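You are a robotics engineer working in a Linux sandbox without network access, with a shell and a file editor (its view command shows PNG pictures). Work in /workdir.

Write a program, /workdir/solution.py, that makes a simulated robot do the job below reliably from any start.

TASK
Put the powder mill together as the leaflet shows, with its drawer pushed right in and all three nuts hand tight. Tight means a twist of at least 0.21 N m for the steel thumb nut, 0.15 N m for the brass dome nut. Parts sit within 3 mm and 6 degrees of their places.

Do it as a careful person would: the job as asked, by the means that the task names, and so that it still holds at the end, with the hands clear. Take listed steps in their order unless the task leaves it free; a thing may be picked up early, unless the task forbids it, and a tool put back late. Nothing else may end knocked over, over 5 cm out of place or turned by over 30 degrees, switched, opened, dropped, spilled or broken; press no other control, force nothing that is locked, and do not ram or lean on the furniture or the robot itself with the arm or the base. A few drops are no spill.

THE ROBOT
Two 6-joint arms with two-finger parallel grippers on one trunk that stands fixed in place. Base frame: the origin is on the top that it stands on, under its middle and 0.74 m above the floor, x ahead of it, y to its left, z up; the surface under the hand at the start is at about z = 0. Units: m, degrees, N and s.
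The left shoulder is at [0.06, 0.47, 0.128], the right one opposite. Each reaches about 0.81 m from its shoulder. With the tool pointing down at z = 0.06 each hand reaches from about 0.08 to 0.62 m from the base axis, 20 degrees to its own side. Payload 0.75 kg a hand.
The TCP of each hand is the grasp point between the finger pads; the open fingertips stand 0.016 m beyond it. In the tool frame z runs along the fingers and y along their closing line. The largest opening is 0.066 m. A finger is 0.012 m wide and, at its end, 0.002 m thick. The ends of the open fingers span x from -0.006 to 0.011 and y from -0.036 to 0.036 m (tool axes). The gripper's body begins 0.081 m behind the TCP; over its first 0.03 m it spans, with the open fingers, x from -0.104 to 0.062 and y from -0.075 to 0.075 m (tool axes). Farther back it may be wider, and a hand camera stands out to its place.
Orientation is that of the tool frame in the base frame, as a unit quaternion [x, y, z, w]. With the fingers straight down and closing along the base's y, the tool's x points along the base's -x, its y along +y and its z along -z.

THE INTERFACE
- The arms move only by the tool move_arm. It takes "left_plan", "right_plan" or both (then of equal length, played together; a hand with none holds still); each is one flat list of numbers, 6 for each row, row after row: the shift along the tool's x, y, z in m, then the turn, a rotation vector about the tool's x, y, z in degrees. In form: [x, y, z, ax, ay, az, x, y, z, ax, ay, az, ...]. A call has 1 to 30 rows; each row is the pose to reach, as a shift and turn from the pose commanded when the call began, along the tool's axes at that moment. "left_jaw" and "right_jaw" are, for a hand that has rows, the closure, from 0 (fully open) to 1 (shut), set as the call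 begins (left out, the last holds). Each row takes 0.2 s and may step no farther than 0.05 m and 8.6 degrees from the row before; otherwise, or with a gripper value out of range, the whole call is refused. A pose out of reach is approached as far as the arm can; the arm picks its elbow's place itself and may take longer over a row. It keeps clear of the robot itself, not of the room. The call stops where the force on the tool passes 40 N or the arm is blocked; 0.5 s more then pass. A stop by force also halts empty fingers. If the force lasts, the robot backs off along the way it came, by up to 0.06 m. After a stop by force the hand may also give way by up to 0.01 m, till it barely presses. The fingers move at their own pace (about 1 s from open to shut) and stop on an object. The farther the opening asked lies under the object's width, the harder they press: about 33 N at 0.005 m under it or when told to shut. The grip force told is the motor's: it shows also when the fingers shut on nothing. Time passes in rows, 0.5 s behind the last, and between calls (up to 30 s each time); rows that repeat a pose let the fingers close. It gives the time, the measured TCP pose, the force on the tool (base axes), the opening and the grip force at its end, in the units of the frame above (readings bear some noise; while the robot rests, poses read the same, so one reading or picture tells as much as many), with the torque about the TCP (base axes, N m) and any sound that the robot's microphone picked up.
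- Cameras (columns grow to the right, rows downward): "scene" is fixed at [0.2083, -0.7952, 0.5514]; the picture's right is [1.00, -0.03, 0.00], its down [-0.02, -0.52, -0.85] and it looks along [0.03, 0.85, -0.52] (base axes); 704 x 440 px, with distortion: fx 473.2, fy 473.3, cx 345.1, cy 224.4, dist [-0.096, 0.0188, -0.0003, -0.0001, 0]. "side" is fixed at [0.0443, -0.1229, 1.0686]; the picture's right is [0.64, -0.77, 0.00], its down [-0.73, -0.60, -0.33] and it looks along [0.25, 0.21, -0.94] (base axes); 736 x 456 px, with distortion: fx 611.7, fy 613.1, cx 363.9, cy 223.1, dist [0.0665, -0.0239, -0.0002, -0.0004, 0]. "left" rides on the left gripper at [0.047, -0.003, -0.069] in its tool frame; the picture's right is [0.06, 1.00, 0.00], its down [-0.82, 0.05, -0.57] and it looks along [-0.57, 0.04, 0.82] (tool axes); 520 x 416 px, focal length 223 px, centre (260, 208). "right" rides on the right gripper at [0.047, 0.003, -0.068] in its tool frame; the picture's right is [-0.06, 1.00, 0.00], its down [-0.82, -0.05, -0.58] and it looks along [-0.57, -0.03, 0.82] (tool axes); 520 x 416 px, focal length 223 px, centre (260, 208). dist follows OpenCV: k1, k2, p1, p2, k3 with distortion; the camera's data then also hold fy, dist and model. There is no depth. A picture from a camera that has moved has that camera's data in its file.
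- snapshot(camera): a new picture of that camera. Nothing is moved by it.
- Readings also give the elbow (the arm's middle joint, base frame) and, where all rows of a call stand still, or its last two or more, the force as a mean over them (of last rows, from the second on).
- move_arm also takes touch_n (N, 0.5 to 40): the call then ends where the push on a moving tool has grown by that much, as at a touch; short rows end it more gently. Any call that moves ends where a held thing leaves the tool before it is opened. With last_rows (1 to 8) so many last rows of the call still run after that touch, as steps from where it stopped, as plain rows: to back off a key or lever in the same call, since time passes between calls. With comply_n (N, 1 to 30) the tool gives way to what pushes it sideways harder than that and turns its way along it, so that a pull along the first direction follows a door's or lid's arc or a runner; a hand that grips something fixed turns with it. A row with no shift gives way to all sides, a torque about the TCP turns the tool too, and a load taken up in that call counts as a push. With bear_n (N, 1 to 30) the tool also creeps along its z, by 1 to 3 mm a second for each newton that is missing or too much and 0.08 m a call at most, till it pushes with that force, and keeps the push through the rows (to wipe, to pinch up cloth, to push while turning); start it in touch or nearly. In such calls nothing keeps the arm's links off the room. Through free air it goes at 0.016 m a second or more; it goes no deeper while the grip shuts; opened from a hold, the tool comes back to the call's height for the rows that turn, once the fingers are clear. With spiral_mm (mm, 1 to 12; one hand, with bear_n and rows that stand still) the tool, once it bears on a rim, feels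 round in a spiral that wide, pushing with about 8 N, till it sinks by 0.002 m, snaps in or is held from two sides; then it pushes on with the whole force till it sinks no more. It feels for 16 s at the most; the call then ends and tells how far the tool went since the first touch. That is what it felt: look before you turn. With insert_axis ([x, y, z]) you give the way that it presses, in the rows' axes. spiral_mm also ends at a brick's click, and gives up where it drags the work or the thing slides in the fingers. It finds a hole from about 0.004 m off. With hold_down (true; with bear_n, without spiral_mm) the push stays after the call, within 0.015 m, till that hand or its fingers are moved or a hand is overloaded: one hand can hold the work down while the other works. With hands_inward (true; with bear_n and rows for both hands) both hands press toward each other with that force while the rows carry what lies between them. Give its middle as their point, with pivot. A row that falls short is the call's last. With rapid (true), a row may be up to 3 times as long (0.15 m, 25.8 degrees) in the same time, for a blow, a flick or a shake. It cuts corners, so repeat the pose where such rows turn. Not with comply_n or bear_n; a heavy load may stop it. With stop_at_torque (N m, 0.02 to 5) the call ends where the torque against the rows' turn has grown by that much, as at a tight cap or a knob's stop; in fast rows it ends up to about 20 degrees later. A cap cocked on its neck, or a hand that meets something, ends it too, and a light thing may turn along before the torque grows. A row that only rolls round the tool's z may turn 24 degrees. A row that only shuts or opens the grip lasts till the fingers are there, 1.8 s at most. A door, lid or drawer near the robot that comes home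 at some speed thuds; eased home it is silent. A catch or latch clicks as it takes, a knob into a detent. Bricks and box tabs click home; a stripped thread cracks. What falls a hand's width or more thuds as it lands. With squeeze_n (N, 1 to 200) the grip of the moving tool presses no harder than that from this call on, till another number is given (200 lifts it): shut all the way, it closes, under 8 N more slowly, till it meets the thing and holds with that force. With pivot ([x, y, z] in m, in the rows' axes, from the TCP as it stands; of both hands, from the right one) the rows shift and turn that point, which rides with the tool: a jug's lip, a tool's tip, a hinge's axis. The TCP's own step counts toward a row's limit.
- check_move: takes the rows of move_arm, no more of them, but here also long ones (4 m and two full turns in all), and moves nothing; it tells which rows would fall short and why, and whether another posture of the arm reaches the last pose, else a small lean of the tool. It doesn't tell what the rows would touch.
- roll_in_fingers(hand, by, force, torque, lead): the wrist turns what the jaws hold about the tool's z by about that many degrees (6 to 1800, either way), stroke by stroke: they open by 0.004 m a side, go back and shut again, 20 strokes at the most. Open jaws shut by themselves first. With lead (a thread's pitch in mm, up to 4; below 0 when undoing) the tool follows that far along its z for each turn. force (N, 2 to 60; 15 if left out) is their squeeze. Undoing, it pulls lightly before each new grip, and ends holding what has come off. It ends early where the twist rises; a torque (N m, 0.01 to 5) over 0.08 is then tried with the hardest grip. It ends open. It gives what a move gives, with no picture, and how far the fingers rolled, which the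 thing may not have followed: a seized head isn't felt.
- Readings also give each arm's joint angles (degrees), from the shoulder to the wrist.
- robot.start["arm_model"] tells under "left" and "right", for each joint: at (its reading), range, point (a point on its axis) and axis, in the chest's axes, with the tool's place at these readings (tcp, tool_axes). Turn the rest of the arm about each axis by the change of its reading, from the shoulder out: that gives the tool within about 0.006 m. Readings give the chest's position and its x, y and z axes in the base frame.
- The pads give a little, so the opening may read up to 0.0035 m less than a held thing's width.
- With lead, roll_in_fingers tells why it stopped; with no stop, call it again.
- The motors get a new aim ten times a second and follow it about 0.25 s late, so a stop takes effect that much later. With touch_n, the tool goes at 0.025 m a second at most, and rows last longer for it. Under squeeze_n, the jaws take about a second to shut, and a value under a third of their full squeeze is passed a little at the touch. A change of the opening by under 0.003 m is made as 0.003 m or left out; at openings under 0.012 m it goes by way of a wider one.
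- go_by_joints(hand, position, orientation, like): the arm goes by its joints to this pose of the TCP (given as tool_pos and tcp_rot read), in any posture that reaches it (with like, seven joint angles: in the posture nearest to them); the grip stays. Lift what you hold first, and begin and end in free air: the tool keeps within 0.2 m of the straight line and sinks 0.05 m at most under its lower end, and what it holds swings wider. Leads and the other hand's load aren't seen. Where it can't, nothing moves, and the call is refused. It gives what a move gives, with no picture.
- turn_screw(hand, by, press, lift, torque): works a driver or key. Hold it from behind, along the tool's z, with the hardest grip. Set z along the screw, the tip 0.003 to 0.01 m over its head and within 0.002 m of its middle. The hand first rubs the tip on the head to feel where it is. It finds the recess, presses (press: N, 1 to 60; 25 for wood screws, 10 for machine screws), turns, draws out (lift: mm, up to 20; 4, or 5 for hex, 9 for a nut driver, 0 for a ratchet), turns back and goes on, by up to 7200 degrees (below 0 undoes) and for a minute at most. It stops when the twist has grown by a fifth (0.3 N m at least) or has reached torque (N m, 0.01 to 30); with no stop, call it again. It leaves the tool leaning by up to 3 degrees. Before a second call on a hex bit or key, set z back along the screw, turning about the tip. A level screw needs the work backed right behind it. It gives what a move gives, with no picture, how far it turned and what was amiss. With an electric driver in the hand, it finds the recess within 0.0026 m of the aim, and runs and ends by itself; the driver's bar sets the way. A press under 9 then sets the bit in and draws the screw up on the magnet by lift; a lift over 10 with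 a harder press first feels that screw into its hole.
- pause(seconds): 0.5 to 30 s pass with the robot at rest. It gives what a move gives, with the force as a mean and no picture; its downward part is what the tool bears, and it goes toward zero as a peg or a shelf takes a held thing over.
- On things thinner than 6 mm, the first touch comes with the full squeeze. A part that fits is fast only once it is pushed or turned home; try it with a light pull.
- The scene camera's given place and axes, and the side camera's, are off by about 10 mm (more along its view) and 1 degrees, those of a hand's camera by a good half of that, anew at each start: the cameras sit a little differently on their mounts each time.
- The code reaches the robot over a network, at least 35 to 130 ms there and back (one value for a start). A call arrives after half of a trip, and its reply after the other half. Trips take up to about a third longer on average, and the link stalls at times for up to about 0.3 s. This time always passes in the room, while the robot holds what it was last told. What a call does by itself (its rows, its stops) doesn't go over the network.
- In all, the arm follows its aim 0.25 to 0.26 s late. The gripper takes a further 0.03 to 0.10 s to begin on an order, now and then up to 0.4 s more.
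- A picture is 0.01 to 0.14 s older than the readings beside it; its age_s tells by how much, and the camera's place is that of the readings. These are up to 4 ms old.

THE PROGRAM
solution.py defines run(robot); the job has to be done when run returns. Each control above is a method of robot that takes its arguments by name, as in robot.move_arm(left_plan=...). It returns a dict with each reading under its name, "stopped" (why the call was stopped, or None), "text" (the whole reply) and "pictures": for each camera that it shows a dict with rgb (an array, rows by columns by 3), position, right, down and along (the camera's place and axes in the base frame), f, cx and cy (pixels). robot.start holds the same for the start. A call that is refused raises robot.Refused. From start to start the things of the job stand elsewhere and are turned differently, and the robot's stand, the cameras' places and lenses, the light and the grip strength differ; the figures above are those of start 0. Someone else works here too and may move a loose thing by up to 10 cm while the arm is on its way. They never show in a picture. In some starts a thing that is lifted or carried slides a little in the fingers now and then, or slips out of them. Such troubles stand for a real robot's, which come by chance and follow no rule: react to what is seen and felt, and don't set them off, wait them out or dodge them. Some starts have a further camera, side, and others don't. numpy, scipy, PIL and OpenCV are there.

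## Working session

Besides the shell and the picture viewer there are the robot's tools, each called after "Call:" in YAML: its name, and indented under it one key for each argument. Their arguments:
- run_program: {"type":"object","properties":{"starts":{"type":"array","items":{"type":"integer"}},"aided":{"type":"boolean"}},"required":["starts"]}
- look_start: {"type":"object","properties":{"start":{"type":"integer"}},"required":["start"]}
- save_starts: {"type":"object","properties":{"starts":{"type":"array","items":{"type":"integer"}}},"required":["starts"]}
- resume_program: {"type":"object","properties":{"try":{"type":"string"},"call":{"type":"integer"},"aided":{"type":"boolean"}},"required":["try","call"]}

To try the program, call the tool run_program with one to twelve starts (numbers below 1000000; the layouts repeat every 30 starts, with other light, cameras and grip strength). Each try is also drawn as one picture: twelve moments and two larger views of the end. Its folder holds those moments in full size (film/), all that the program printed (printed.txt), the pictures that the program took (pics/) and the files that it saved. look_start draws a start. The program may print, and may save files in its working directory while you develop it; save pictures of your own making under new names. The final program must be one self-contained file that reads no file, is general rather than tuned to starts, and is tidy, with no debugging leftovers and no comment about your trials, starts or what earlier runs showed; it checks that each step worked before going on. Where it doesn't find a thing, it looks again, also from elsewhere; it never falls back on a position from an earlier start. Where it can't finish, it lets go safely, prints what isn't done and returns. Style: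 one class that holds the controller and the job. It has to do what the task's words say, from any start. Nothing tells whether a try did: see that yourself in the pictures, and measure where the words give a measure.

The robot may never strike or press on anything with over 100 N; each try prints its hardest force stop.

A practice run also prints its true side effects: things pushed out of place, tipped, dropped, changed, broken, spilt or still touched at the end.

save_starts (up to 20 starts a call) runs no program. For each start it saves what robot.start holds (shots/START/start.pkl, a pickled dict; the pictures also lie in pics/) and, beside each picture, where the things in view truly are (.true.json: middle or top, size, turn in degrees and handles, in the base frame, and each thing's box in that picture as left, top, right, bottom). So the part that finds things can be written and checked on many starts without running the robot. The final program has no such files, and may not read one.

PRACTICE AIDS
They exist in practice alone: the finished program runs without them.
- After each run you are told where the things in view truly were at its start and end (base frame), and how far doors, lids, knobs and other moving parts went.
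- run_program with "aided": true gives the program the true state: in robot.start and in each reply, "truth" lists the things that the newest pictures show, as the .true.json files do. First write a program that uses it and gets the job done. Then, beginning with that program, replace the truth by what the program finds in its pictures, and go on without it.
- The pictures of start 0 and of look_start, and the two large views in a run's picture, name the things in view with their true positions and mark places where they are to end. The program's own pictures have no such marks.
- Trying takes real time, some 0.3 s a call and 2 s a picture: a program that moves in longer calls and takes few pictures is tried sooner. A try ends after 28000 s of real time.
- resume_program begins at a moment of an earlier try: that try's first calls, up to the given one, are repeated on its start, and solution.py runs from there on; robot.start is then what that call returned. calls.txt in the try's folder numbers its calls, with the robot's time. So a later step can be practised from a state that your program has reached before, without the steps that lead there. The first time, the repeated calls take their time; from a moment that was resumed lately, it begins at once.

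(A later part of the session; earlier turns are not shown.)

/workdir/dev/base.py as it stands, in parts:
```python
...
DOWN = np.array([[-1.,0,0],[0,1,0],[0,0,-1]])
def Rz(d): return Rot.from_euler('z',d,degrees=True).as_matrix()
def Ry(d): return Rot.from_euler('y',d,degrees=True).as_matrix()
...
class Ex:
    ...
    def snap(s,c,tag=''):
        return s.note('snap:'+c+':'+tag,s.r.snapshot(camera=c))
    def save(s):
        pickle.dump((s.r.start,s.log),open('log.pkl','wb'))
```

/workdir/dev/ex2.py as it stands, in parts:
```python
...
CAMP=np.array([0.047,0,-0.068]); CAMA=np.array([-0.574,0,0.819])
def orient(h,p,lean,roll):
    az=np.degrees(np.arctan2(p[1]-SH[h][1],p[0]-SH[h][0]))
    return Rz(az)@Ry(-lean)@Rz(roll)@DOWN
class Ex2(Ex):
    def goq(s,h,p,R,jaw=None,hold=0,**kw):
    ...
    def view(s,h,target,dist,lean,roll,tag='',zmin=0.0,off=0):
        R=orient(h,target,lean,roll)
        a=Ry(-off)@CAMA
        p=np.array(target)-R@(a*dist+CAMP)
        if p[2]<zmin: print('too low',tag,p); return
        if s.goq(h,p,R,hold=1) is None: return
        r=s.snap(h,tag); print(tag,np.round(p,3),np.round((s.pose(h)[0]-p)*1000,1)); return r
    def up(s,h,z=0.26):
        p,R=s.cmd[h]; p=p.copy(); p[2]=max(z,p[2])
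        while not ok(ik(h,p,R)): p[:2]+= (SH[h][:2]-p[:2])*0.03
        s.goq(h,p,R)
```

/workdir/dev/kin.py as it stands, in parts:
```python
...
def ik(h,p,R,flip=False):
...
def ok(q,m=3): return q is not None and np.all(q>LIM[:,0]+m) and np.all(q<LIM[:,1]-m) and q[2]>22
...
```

```bash
cd /workdir && cat > dev/mont.py <<'EOF'
import sys,glob
from PIL import Image, ImageDraw
def mont(files,out,cols=3,scale=1,rot=False,crop=None):
    ims=[Image.open(f).convert('RGB') for f in files]
    if crop: ims=[i.crop(crop) for i in ims]
    if rot: ims=[i.rotate(180) for i in ims]
    ims=[i.resize((int(i.width*scale),int(i.height*scale)),Image.LANCZOS) for i in ims]
    w=max(i.width for i in ims);h=max(i.height for i in ims)
    M=Image.new('RGB',(w*cols,h*((len(ims)+cols-1)//cols)))
    for k,i in enumerate(ims):
        ImageDraw.Draw(i).text((3,3),files[k].split('/')[-1],fill=(255,255,0))
        M.paste(i,((k%cols)*w,(k//cols)*h))
    M.save(out)
if __name__=='__main__':
    mont(sys.argv[4:],sys.argv[1],int(sys.argv[2]),float(sys.argv[3]))
EOF
ls runs/005_start2/pics/*.png | tr '\n' ' '; cd dev; python3 -c "
from mont import *
f=sorted(glob.glob('../runs/005_start2/pics/*.png'))[4:]
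mont(f[:4],'../tmp/a.png',2,1.7,rot=True)
mont(f[5:17],'../tmp/b.png',3,1)
"
```

```text
runs/005_start2/pics/000_left.png runs/005_start2/pics/000_right.png runs/005_start2/pics/000_scene.png runs/005_start2/pics/000_side.png runs/005_start2/pics/002_right.png runs/005_start2/pics/004_right.png runs/005_start2/pics/007_right.png runs/005_start2/pics/009_right.png runs/005_start2/pics/013_right.png runs/005_start2/pics/015_right.png runs/005_start2/pics/017_right.png runs/005_start2/pics/020_right.png runs/005_start2/pics/022_right.png runs/005_start2/pics/024_right.png runs/005_start2/pics/027_right.png runs/005_start2/pics/029_right.png runs/005_start2/pics/032_right.png runs/005_start2/pics/034_right.png runs/005_start2/pics/036_right.png runs/005_start2/pics/042_right.png runs/005_start2/pics/049_left.png runs/005_start2/pics/051_left.png runs/005_start2/pics/054_left.png runs/005_start2/pics/059_left.png runs/005_start2/pics/060_side.png 
```

View /workdir/tmp/a.png

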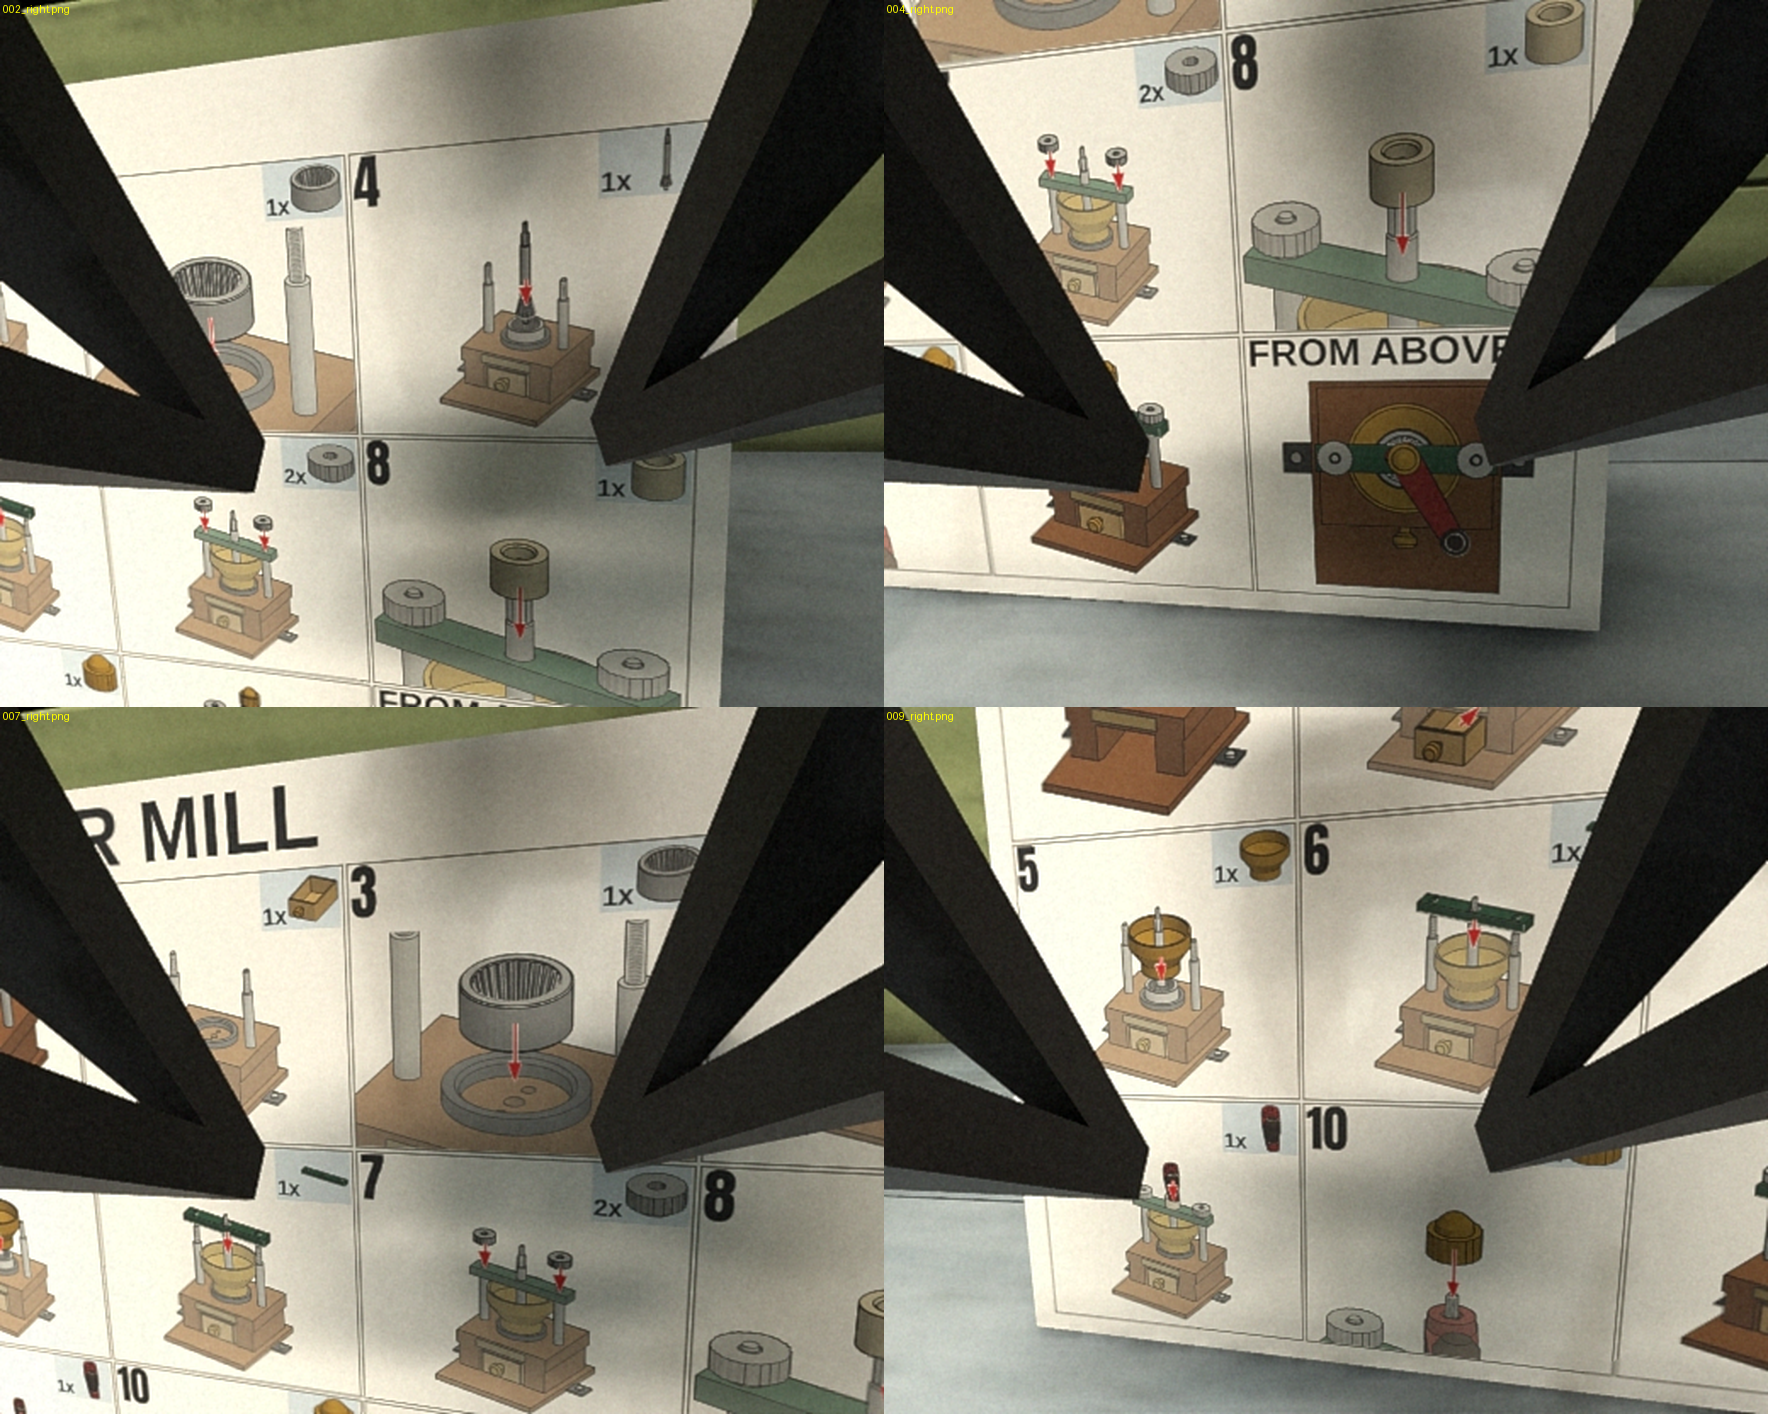

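View /workdir/tmp/b.png

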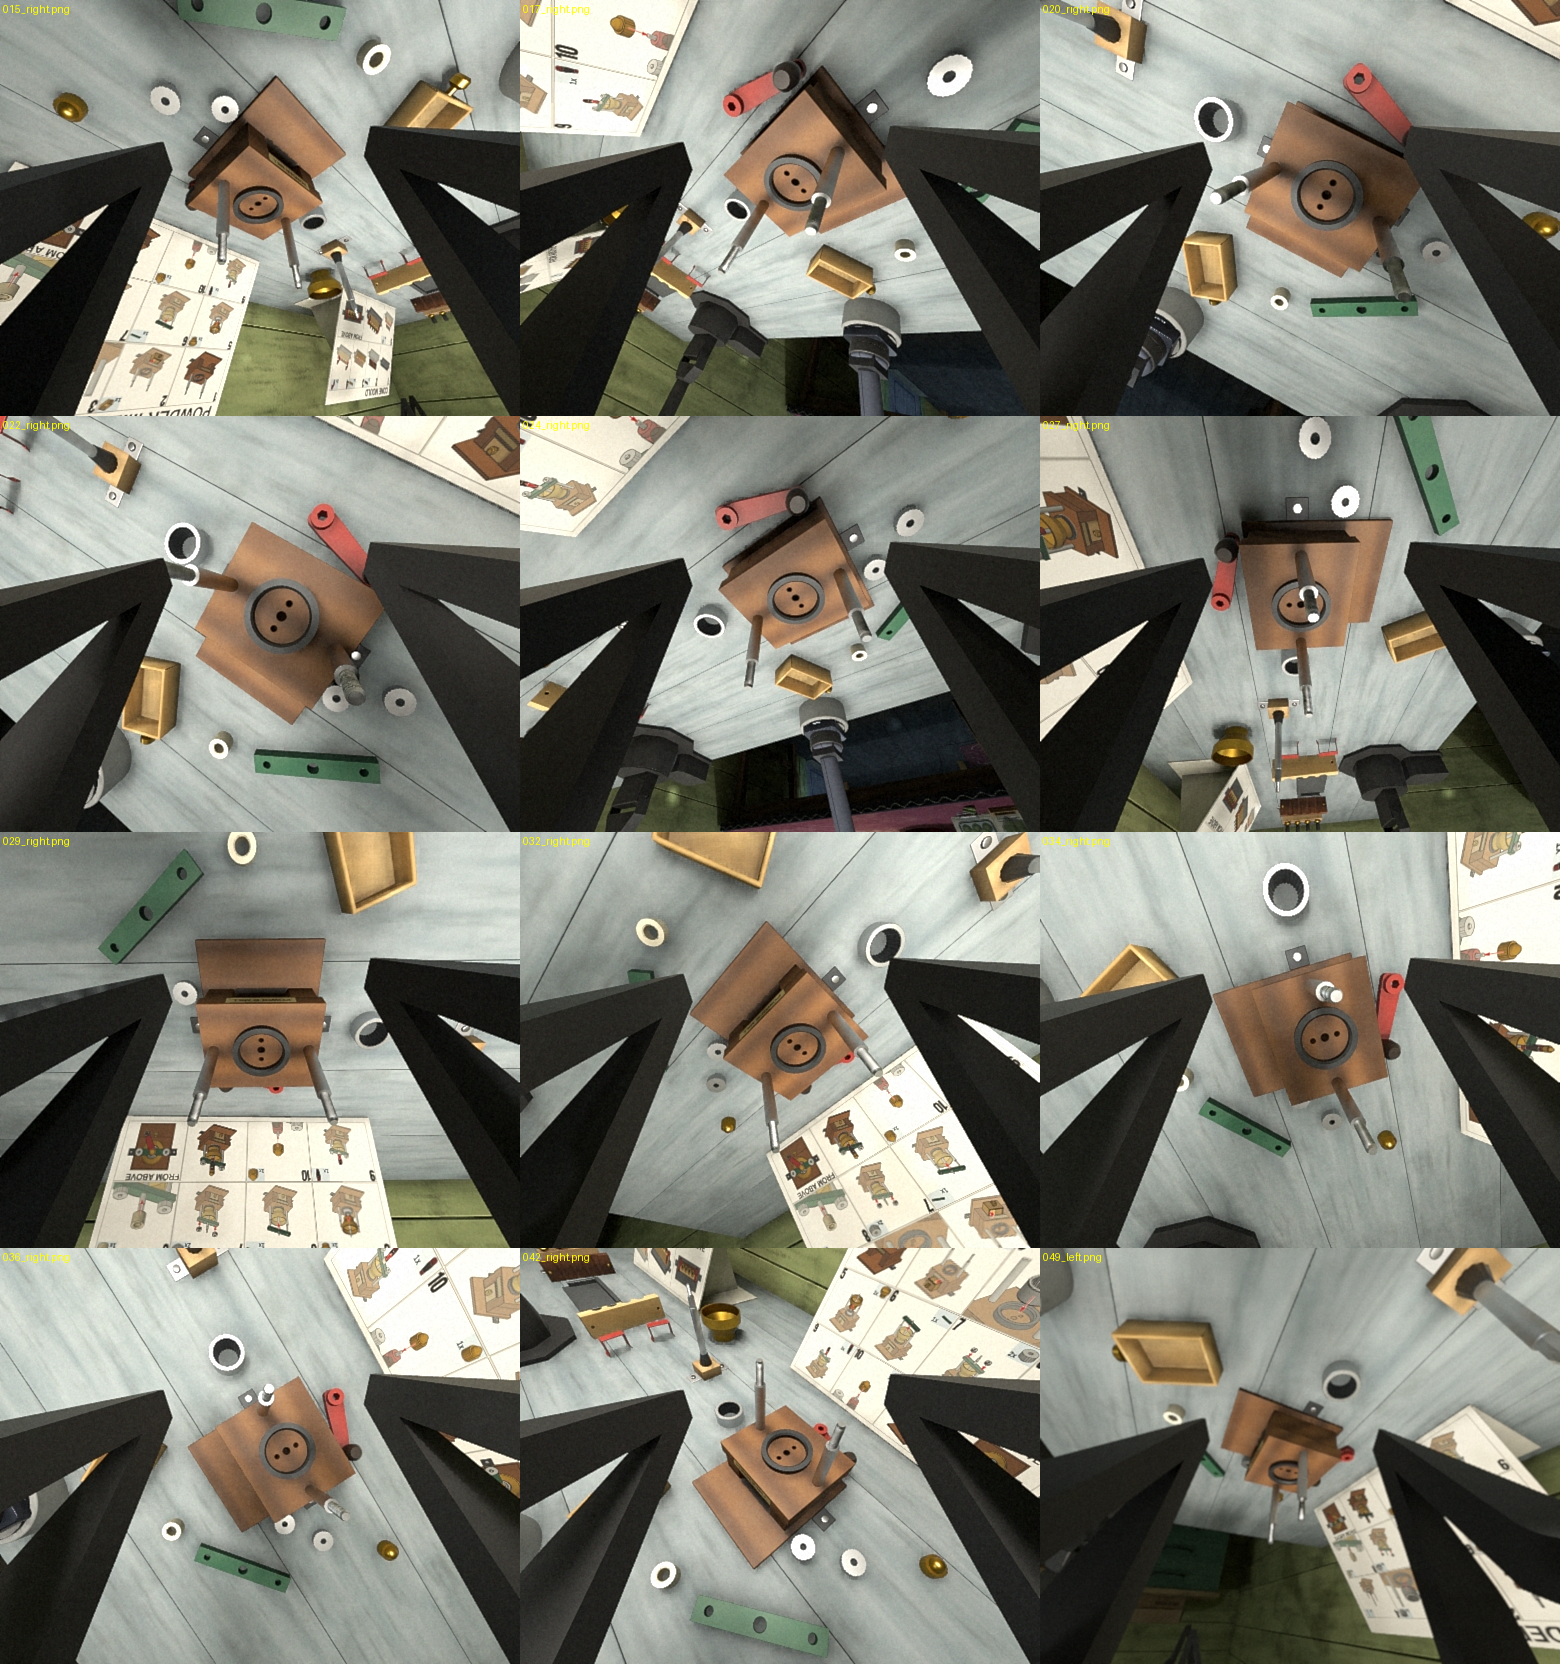

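```bash
cd /workdir && cat > solution.py <<'EOF'
import sys
sys.path.insert(0,'/workdir/dev')
from ex2 import *
def run(robot):
    e=Ex2(robot)
    T={}
    for t in robot.start['truth']: T[t['name']]=np.array(t['centre'])
    def at(h,name,views,dz=0,zmin=0.04,z=0.2):
        for d,lean,roll in views:
            tg=T[name]+[0,0,dz]
            R=orient(h,tg,lean,roll); p=tg-R@(CAMA*d+CAMP)
            if p[2]<zmin or not ok(ik(h,p,R)): print('skip',name,d,lean,roll,p); continue
            e.up(h,z); 
            if ok(ik(h,np.r_[p[:2],max(z,p[2])],R)): e.goq(h,np.r_[p[:2],max(z,p[2])],R)
            e.view(h,tg,d,lean,roll,name)
    h='right'
    at(h,'brass dome nut',[(0.13,0,0),(0.14,25,0),(0.13,35,165)],z=0.1)
    at(h,'steel thumb nut',[(0.13,0,0),(0.15,20,0),(0.13,35,165)],z=0.1)
    at(h,'green bridge bar',[(0.16,0,0),(0.15,20,160),(0.16,0,80)],z=0.12)
    at(h,'cream spacer collar',[(0.13,0,0),(0.14,25,0),(0.13,35,165)],z=0.12)
    at(h,'powder drawer',[(0.17,0,0),(0.17,35,165),(0.17,10,80)],z=0.14)
    # drawer opening
    for p,R in (([0.2,-0.1,0.09],Rz(10)@Ry(-20)@DOWN),([0.21,-0.14,0.075],Rz(25)@Ry(-25)@DOWN)):
        e.goq(h,p,R,hold=1); e.snap(h,'opening')
    e.up(h,0.22); e.goq(h,[0.3,-0.42,0.22],DOWN)
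    h='left'
    at(h,'brass hopper',[(0.18,0,0),(0.2,30,0),(0.18,35,165)],z=0.2)
    at(h,'burr spindle',[(0.17,45,0),(0.15,60,20),(0.2,20,-60)],dz=0.02,zmin=0.08,z=0.22)
    at(h,'burr spindle',[(0.13,0,0),(0.125,35,0),(0.13,35,165),(0.125,70,168)],dz=0.06,zmin=0.1,z=0.22)
    at(h,'ring burr',[(0.14,20,0),(0.14,35,165)],z=0.2)
    e.up(h,0.22)
    e.save()
EOF
```

```text
(no output)
```

Call:
run_program:
  starts: [2]
  aided: true

```text
start 2: the program ran to its end; ended at 165 s after 109 calls; force stops 0; side effects: none; picture: runs/006_start2/film.png
truly, at the start (base frame, m): powder drawer middle [0.134, -0.027, 0.017], turned -61.0 degrees; ring burr middle [0.322, 0.042, 0.011], turned -147.0 degrees; burr spindle middle [0.346, 0.176, 0.078], turned -86.0 degrees; brass hopper middle [0.44, 0.283, 0.027], turned -1.0 degrees; green bridge bar middle [0.207, -0.223, 0.006], turned -48.0 degrees; cream spacer collar middle [0.15, -0.13, 0.009], turned -96.0 degrees; red crank middle [0.415, -0.107, 0.022], turned -105.0 degrees; steel thumb nut middle [0.287, -0.193, 0.007], turned 0.0 degrees; steel thumb nut middle [0.323, -0.239, 0.007], turned 173.0 degrees; brass dome nut middle [0.4, -0.298, 0.011], turned 16.0 degrees; mould leaflet middle [0.511, 0.625, 0.133], turned -86.0 degrees; pale mould half middle [0.273, 0.432, 0.023], turned 9.0 degrees; red spring clip middle [0.318, 0.345, 0.016], turned -91.0 degrees; red spring clip middle [0.224, 0.338, 0.016], turned -79.0 degrees; mill leaflet middle [0.603, -0.105, 0.133], turned -87.0 degrees; dark mould half middle [0.245, 0.781, 0.023], turned 0.0 degrees
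truly, at the end (base frame, m): powder drawer middle [0.134, -0.027, 0.017], turned -61.0 degrees; ring burr middle [0.322, 0.042, 0.011], turned -147.0 degrees; burr spindle middle [0.346, 0.176, 0.078], turned -86.0 degrees; brass hopper middle [0.44, 0.283, 0.027], turned -1.0 degrees; green bridge bar middle [0.207, -0.223, 0.006], turned -48.0 degrees; cream spacer collar middle [0.15, -0.13, 0.009], turned -96.0 degrees; red crank middle [0.415, -0.107, 0.022], turned -105.0 degrees; steel thumb nut middle [0.287, -0.193, 0.007], turned 0.0 degrees; steel thumb nut middle [0.282, -0.307, 0.007], turned 171.0 degrees; brass dome nut middle [0.4, -0.298, 0.011], turned 16.0 degrees; mill leaflet middle [0.603, -0.105, 0.133], turned -87.0 degrees; red spring clip middle [0.318, 0.345, 0.016], turned -91.0 degrees; red spring clip middle [0.224, 0.338, 0.016], turned -79.0 degrees; pale mould half middle [0.273, 0.432, 0.023], turned 9.0 degrees
brass dome nut [ 0.375 -0.31   0.049] [3.2 0.8 4.1]
skip brass dome nut 0.14 25 0 [ 0.35542534 -0.32054953  0.03918978]
brass dome nut [ 0.403 -0.304  0.058] [1.3 1.2 6.2]
steel thumb nut [ 0.302 -0.257  0.045] [3.6 1.2 5.2]
steel thumb nut [ 0.281 -0.276  0.045] [3.4 1.4 4.6]
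skip steel thumb nut 0.13 35 165 [ 0.32755863 -0.24451052  0.05381515]
green bridge bar [ 0.184 -0.262  0.069] [1.1 0.4 4. ]
green bridge bar [ 0.227 -0.216  0.07 ] [2.1 1.7 6.1]
green bridge bar [ 0.241 -0.252  0.069] [1.4 0.6 4.5]
cream spacer collar [ 0.143 -0.157  0.047] [3.8 1.6 2.3]
skip cream spacer collar 0.14 25 0 [ 0.1372172  -0.1782906   0.03718978]
skip cream spacer collar 0.13 35 165 [ 0.15685647 -0.13203366  0.05581515]
powder drawer [ 0.126 -0.077  0.088] [2.1 0.8 3.8]
powder drawer [ 0.147 -0.03   0.103] [0.7 0.6 2.8]
powder drawer [ 0.18  -0.056  0.086] [1.6 1.6 3.3]
brass hopper [0.389 0.308 0.106] [ 0.7 -1.   5.6]
brass hopper [0.344 0.33  0.076] [3.3 0.6 3.8]
brass hopper [0.433 0.27  0.123] [0.  0.3 7.5]
burr spindle [0.286 0.238 0.113] [ 2.2 -1.3  4.3]
burr spindle [0.29  0.214 0.094] [ 2.8 -1.   4.4]
burr spindle [0.343 0.263 0.176] [ 0.5 -0.4  4.9]
burr spindle [0.327 0.196 0.176] [ 0.9 -0.5  4.2]
burr spindle [0.318 0.205 0.152] [0.5 1.  2. ]
burr spindle [0.341 0.171 0.185] [-0.  -0.9  5. ]
skip burr spindle 0.125 70 168 [0.32556135 0.1896306  0.1725061 ]
ring burr [0.297 0.082 0.043] [ 0.4 -0.2  1.5]
ring burr [0.314 0.038 0.068] [ 1.8 -0.9  2.9]
```

```bash
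cd /workdir/dev; python3 -c "
from mont import *
f=sorted(glob.glob('../runs/006_start2/pics/*.png'))[4:]
print(len(f))
mont(f[:13],'../tmp/a.png',4,0.9)
mont(f[13:],'../tmp/b.png',4,0.9)
"
```

```text
24
```

View /workdir/tmp/a.png

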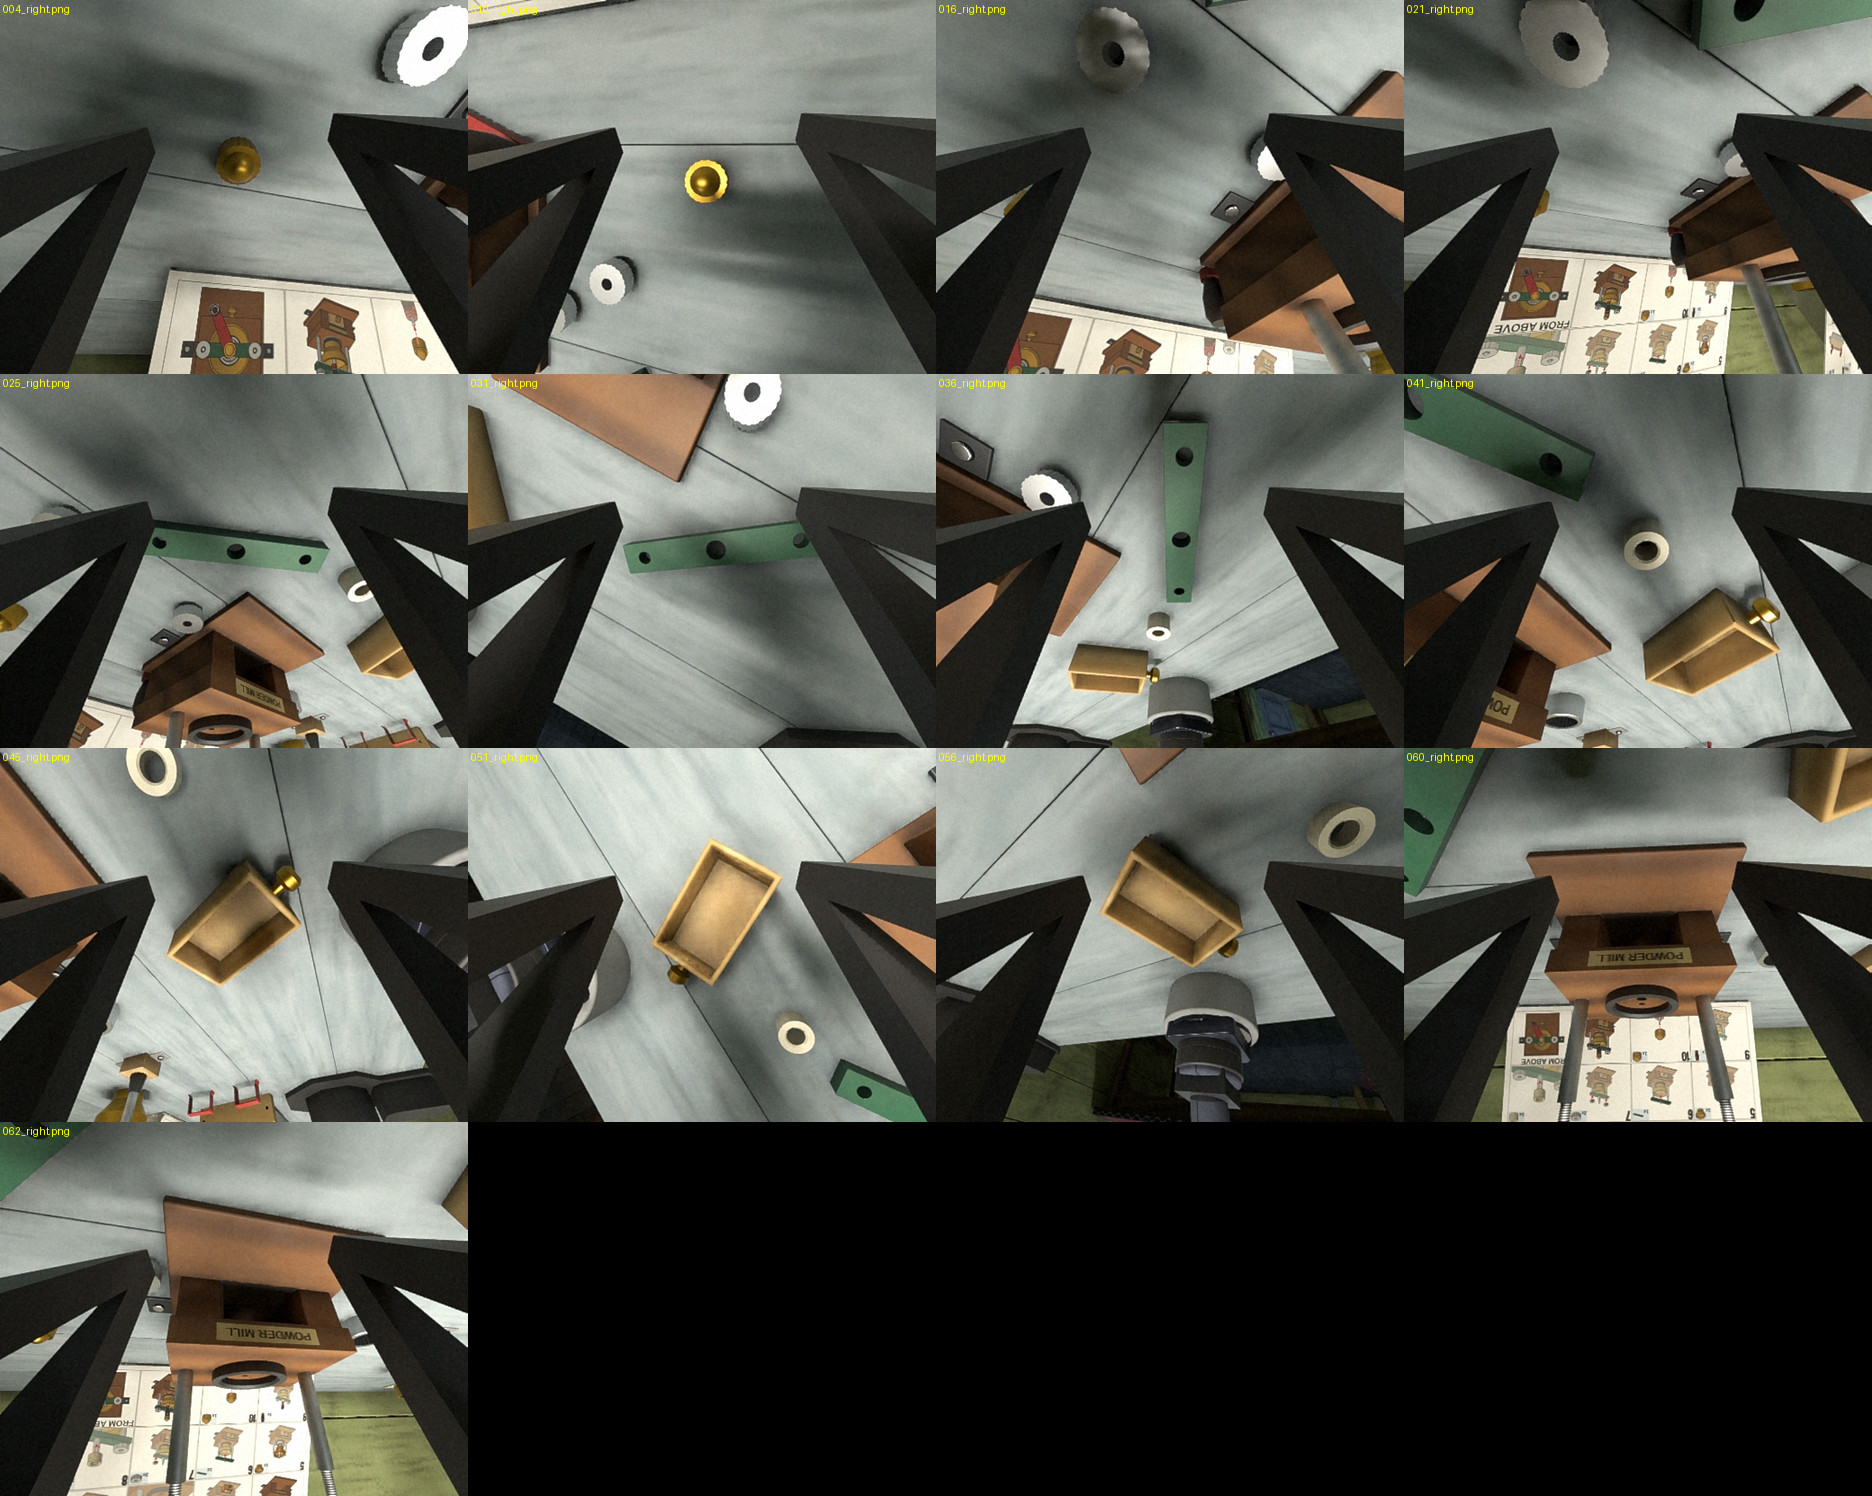

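View /workdir/tmp/b.png

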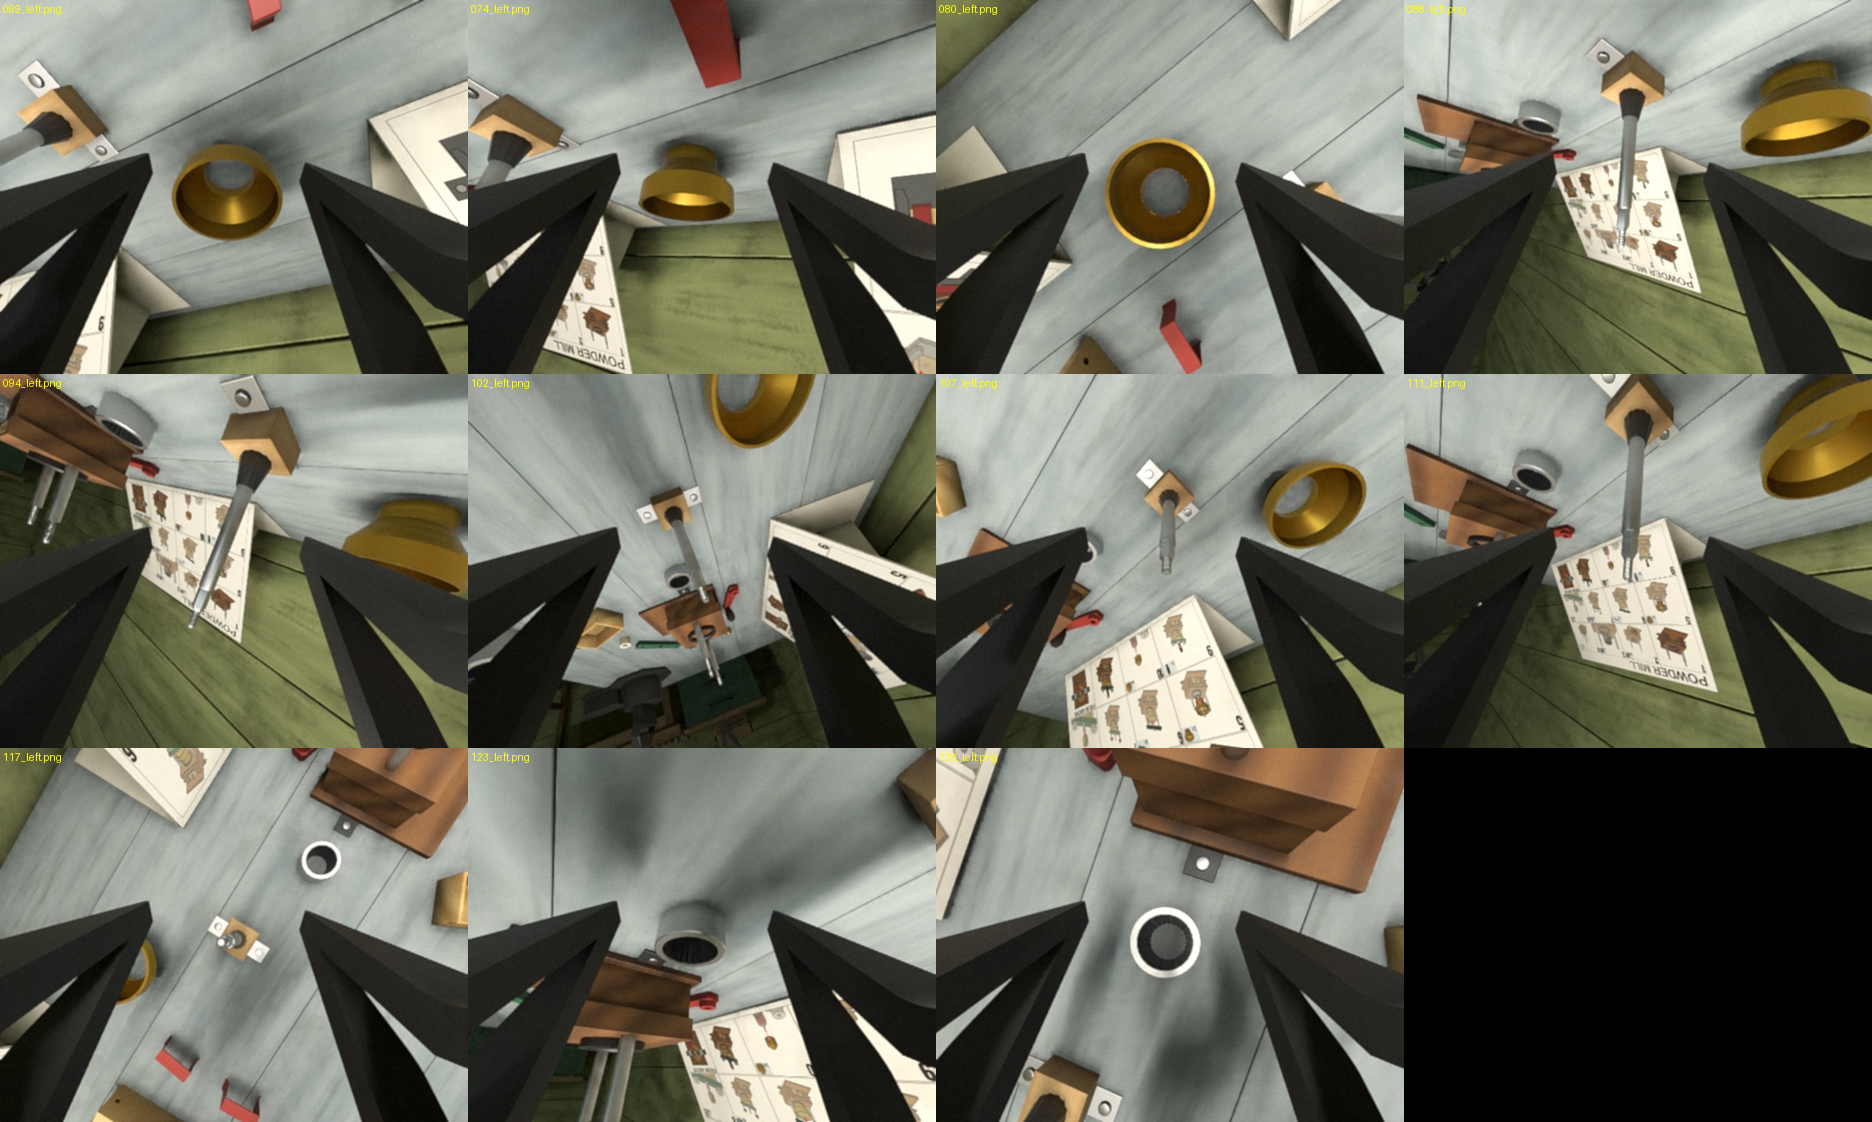

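```bash
cd /workdir/dev; cat > rough.py <<'EOF'
import json,numpy as np
from scipy.optimize import least_squares
from scipy.spatial.transform import Rotation as Rot
def cam(f):
    c=json.load(open(f)); return np.array(c['position']),np.c_[c['right'],c['down'],c['along']],c['f'],np.array([c['cx'],c['cy']])
r5='../runs/005_start2/pics/'; r6='../runs/006_start2/pics/'
# mill frame: x toward the back, y left
def off(d,o,s=1): return {k:(np.array(v)-o)/s for k,v in d.items()}
obs={
 r5+'029_right':off(dict(tFR=(196,1003),tFL=(326,1003),tBL=(321,1087),tBR=(203,1087),pFR=(196,939),pFL=(325,939),hole=(261,1050),sR=(192,1122),sL=(333,1120),n1=(184,993),col=(241,846),bar=(146,912)),(0,832)),
 r5+'036_right':off(dict(tBL=(299,1377),tBR=(355,1475),tFR=(272,1523),tFL=(216,1427),hole=(286,1451),pFL=(188,1446),pFR=(243,1532),sL=(268,1390),sR=(345,1516),n2=(323,1541),col=(171,1531),bar=(243,1571),ring=(226,1351)),(0,1248)),
 r5+'042_right':off(dict(tBL=(787,1406),tBR=(852,1478),tFR=(790,1519),tFL=(722,1441),pFL=(693,1480),pFR=(753,1567),hole=(786,1452),sL=(760,1362),sR=(840,1428),n1=(803,1547),n2=(853,1562),col=(663,1574),bar=(759,1625),ring=(729,1409)),(520,1248)),
 r5+'032_right':off(dict(pFL=(766,922),pFR=(691,1013),tFL=(809,980),tFR=(725,1060),tBR=(789,1101),hole=(797,1048),sR=(773,1149),sL=(878,1072),col=(650,932),ring=(885,944)),(520,832)),
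}
known=dict(n1=(.287,-.193,.014),n2=(.323,-.239,.014),col=(.15,-.13,.018),bar=(.207,-.223,.012),ring=(.322,.042,.022))
names=['tFR','tFL','tBL','tBR','pFR','pFL','hole','sR','sL']
def res(x):
    P=dict(known); P.update(zip(names,x[:27].reshape(-1,3))); out=[]
    for i,(f,o) in enumerate(obs.items()):
        p,R,fo,c=cam(f+'.json'); d=x[27+6*i:33+6*i]; p=p+d[:3]; R=Rot.from_rotvec(d[3:]).as_matrix()@R
        for k,uv in o.items():
            q=R.T@(np.array(P[k])-p); out+=list(q[:2]/q[2]*fo+c-uv)
        out+=list(d[:3]/.02)+list(d[3:]/.1)
    return out
r=least_squares(res,np.r_[np.tile([.32,-.09,.05],9),np.zeros(24)])
print(np.sqrt(np.mean(r.fun**2)))
P=dict(zip(names,r.x[:27].reshape(-1,3)))
for k in P: print(k,np.round(P[k]*1000,1),np.round((P[k]-P['hole'])*1000,1))
print(np.round(r.x[27:].reshape(-1,6)*np.r_[[1000]*3,[57.3]*3],1))
EOF
python3 rough.py; python3 -c "
from mont import *
mont(['../runs/006_start2/pics/'+n+'.png' for n in ('060_right','062_right','123_left','129_left')],'../tmp/a.png',2,2.2,rot=True,crop=(90,0,450,416))"
```

```text
1.2036162047105003
tFR [ 278.  -166.7   66.4] [-46.4 -64.9  -2.9]
tFL [270.2 -46.5  73.2] [-54.2  55.4   3.9]
tBL [374.7 -33.5  65.9] [50.3 68.4 -3.5]
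tBR [ 386.9 -167.3   52.8] [ 62.6 -65.4 -16.5]
pFR [ 229.1 -176.8    5.9] [-95.3 -75.  -63.5]
pFL [219.5 -40.8  11.5] [-104.9   61.1  -57.9]
hole [ 324.4 -101.8   69.3] [0. 0. 0.]
sR [ 327.2 -152.1  160.4] [  2.9 -50.2  91.1]
sL [319.1 -53.8 162.8] [-5.2 48.  93.5]
[[ 27.7  -2.9  -5.5   1.8   6.1  -3.1]
 [ -1.3 -17.4 -18.2   2.7   3.7  -2.3]
 [ 12.   -1.8 -13.2   1.9   3.   -3.9]
 [ 20.7 -19.2  -4.7   2.5   5.2  -2.7]]
```

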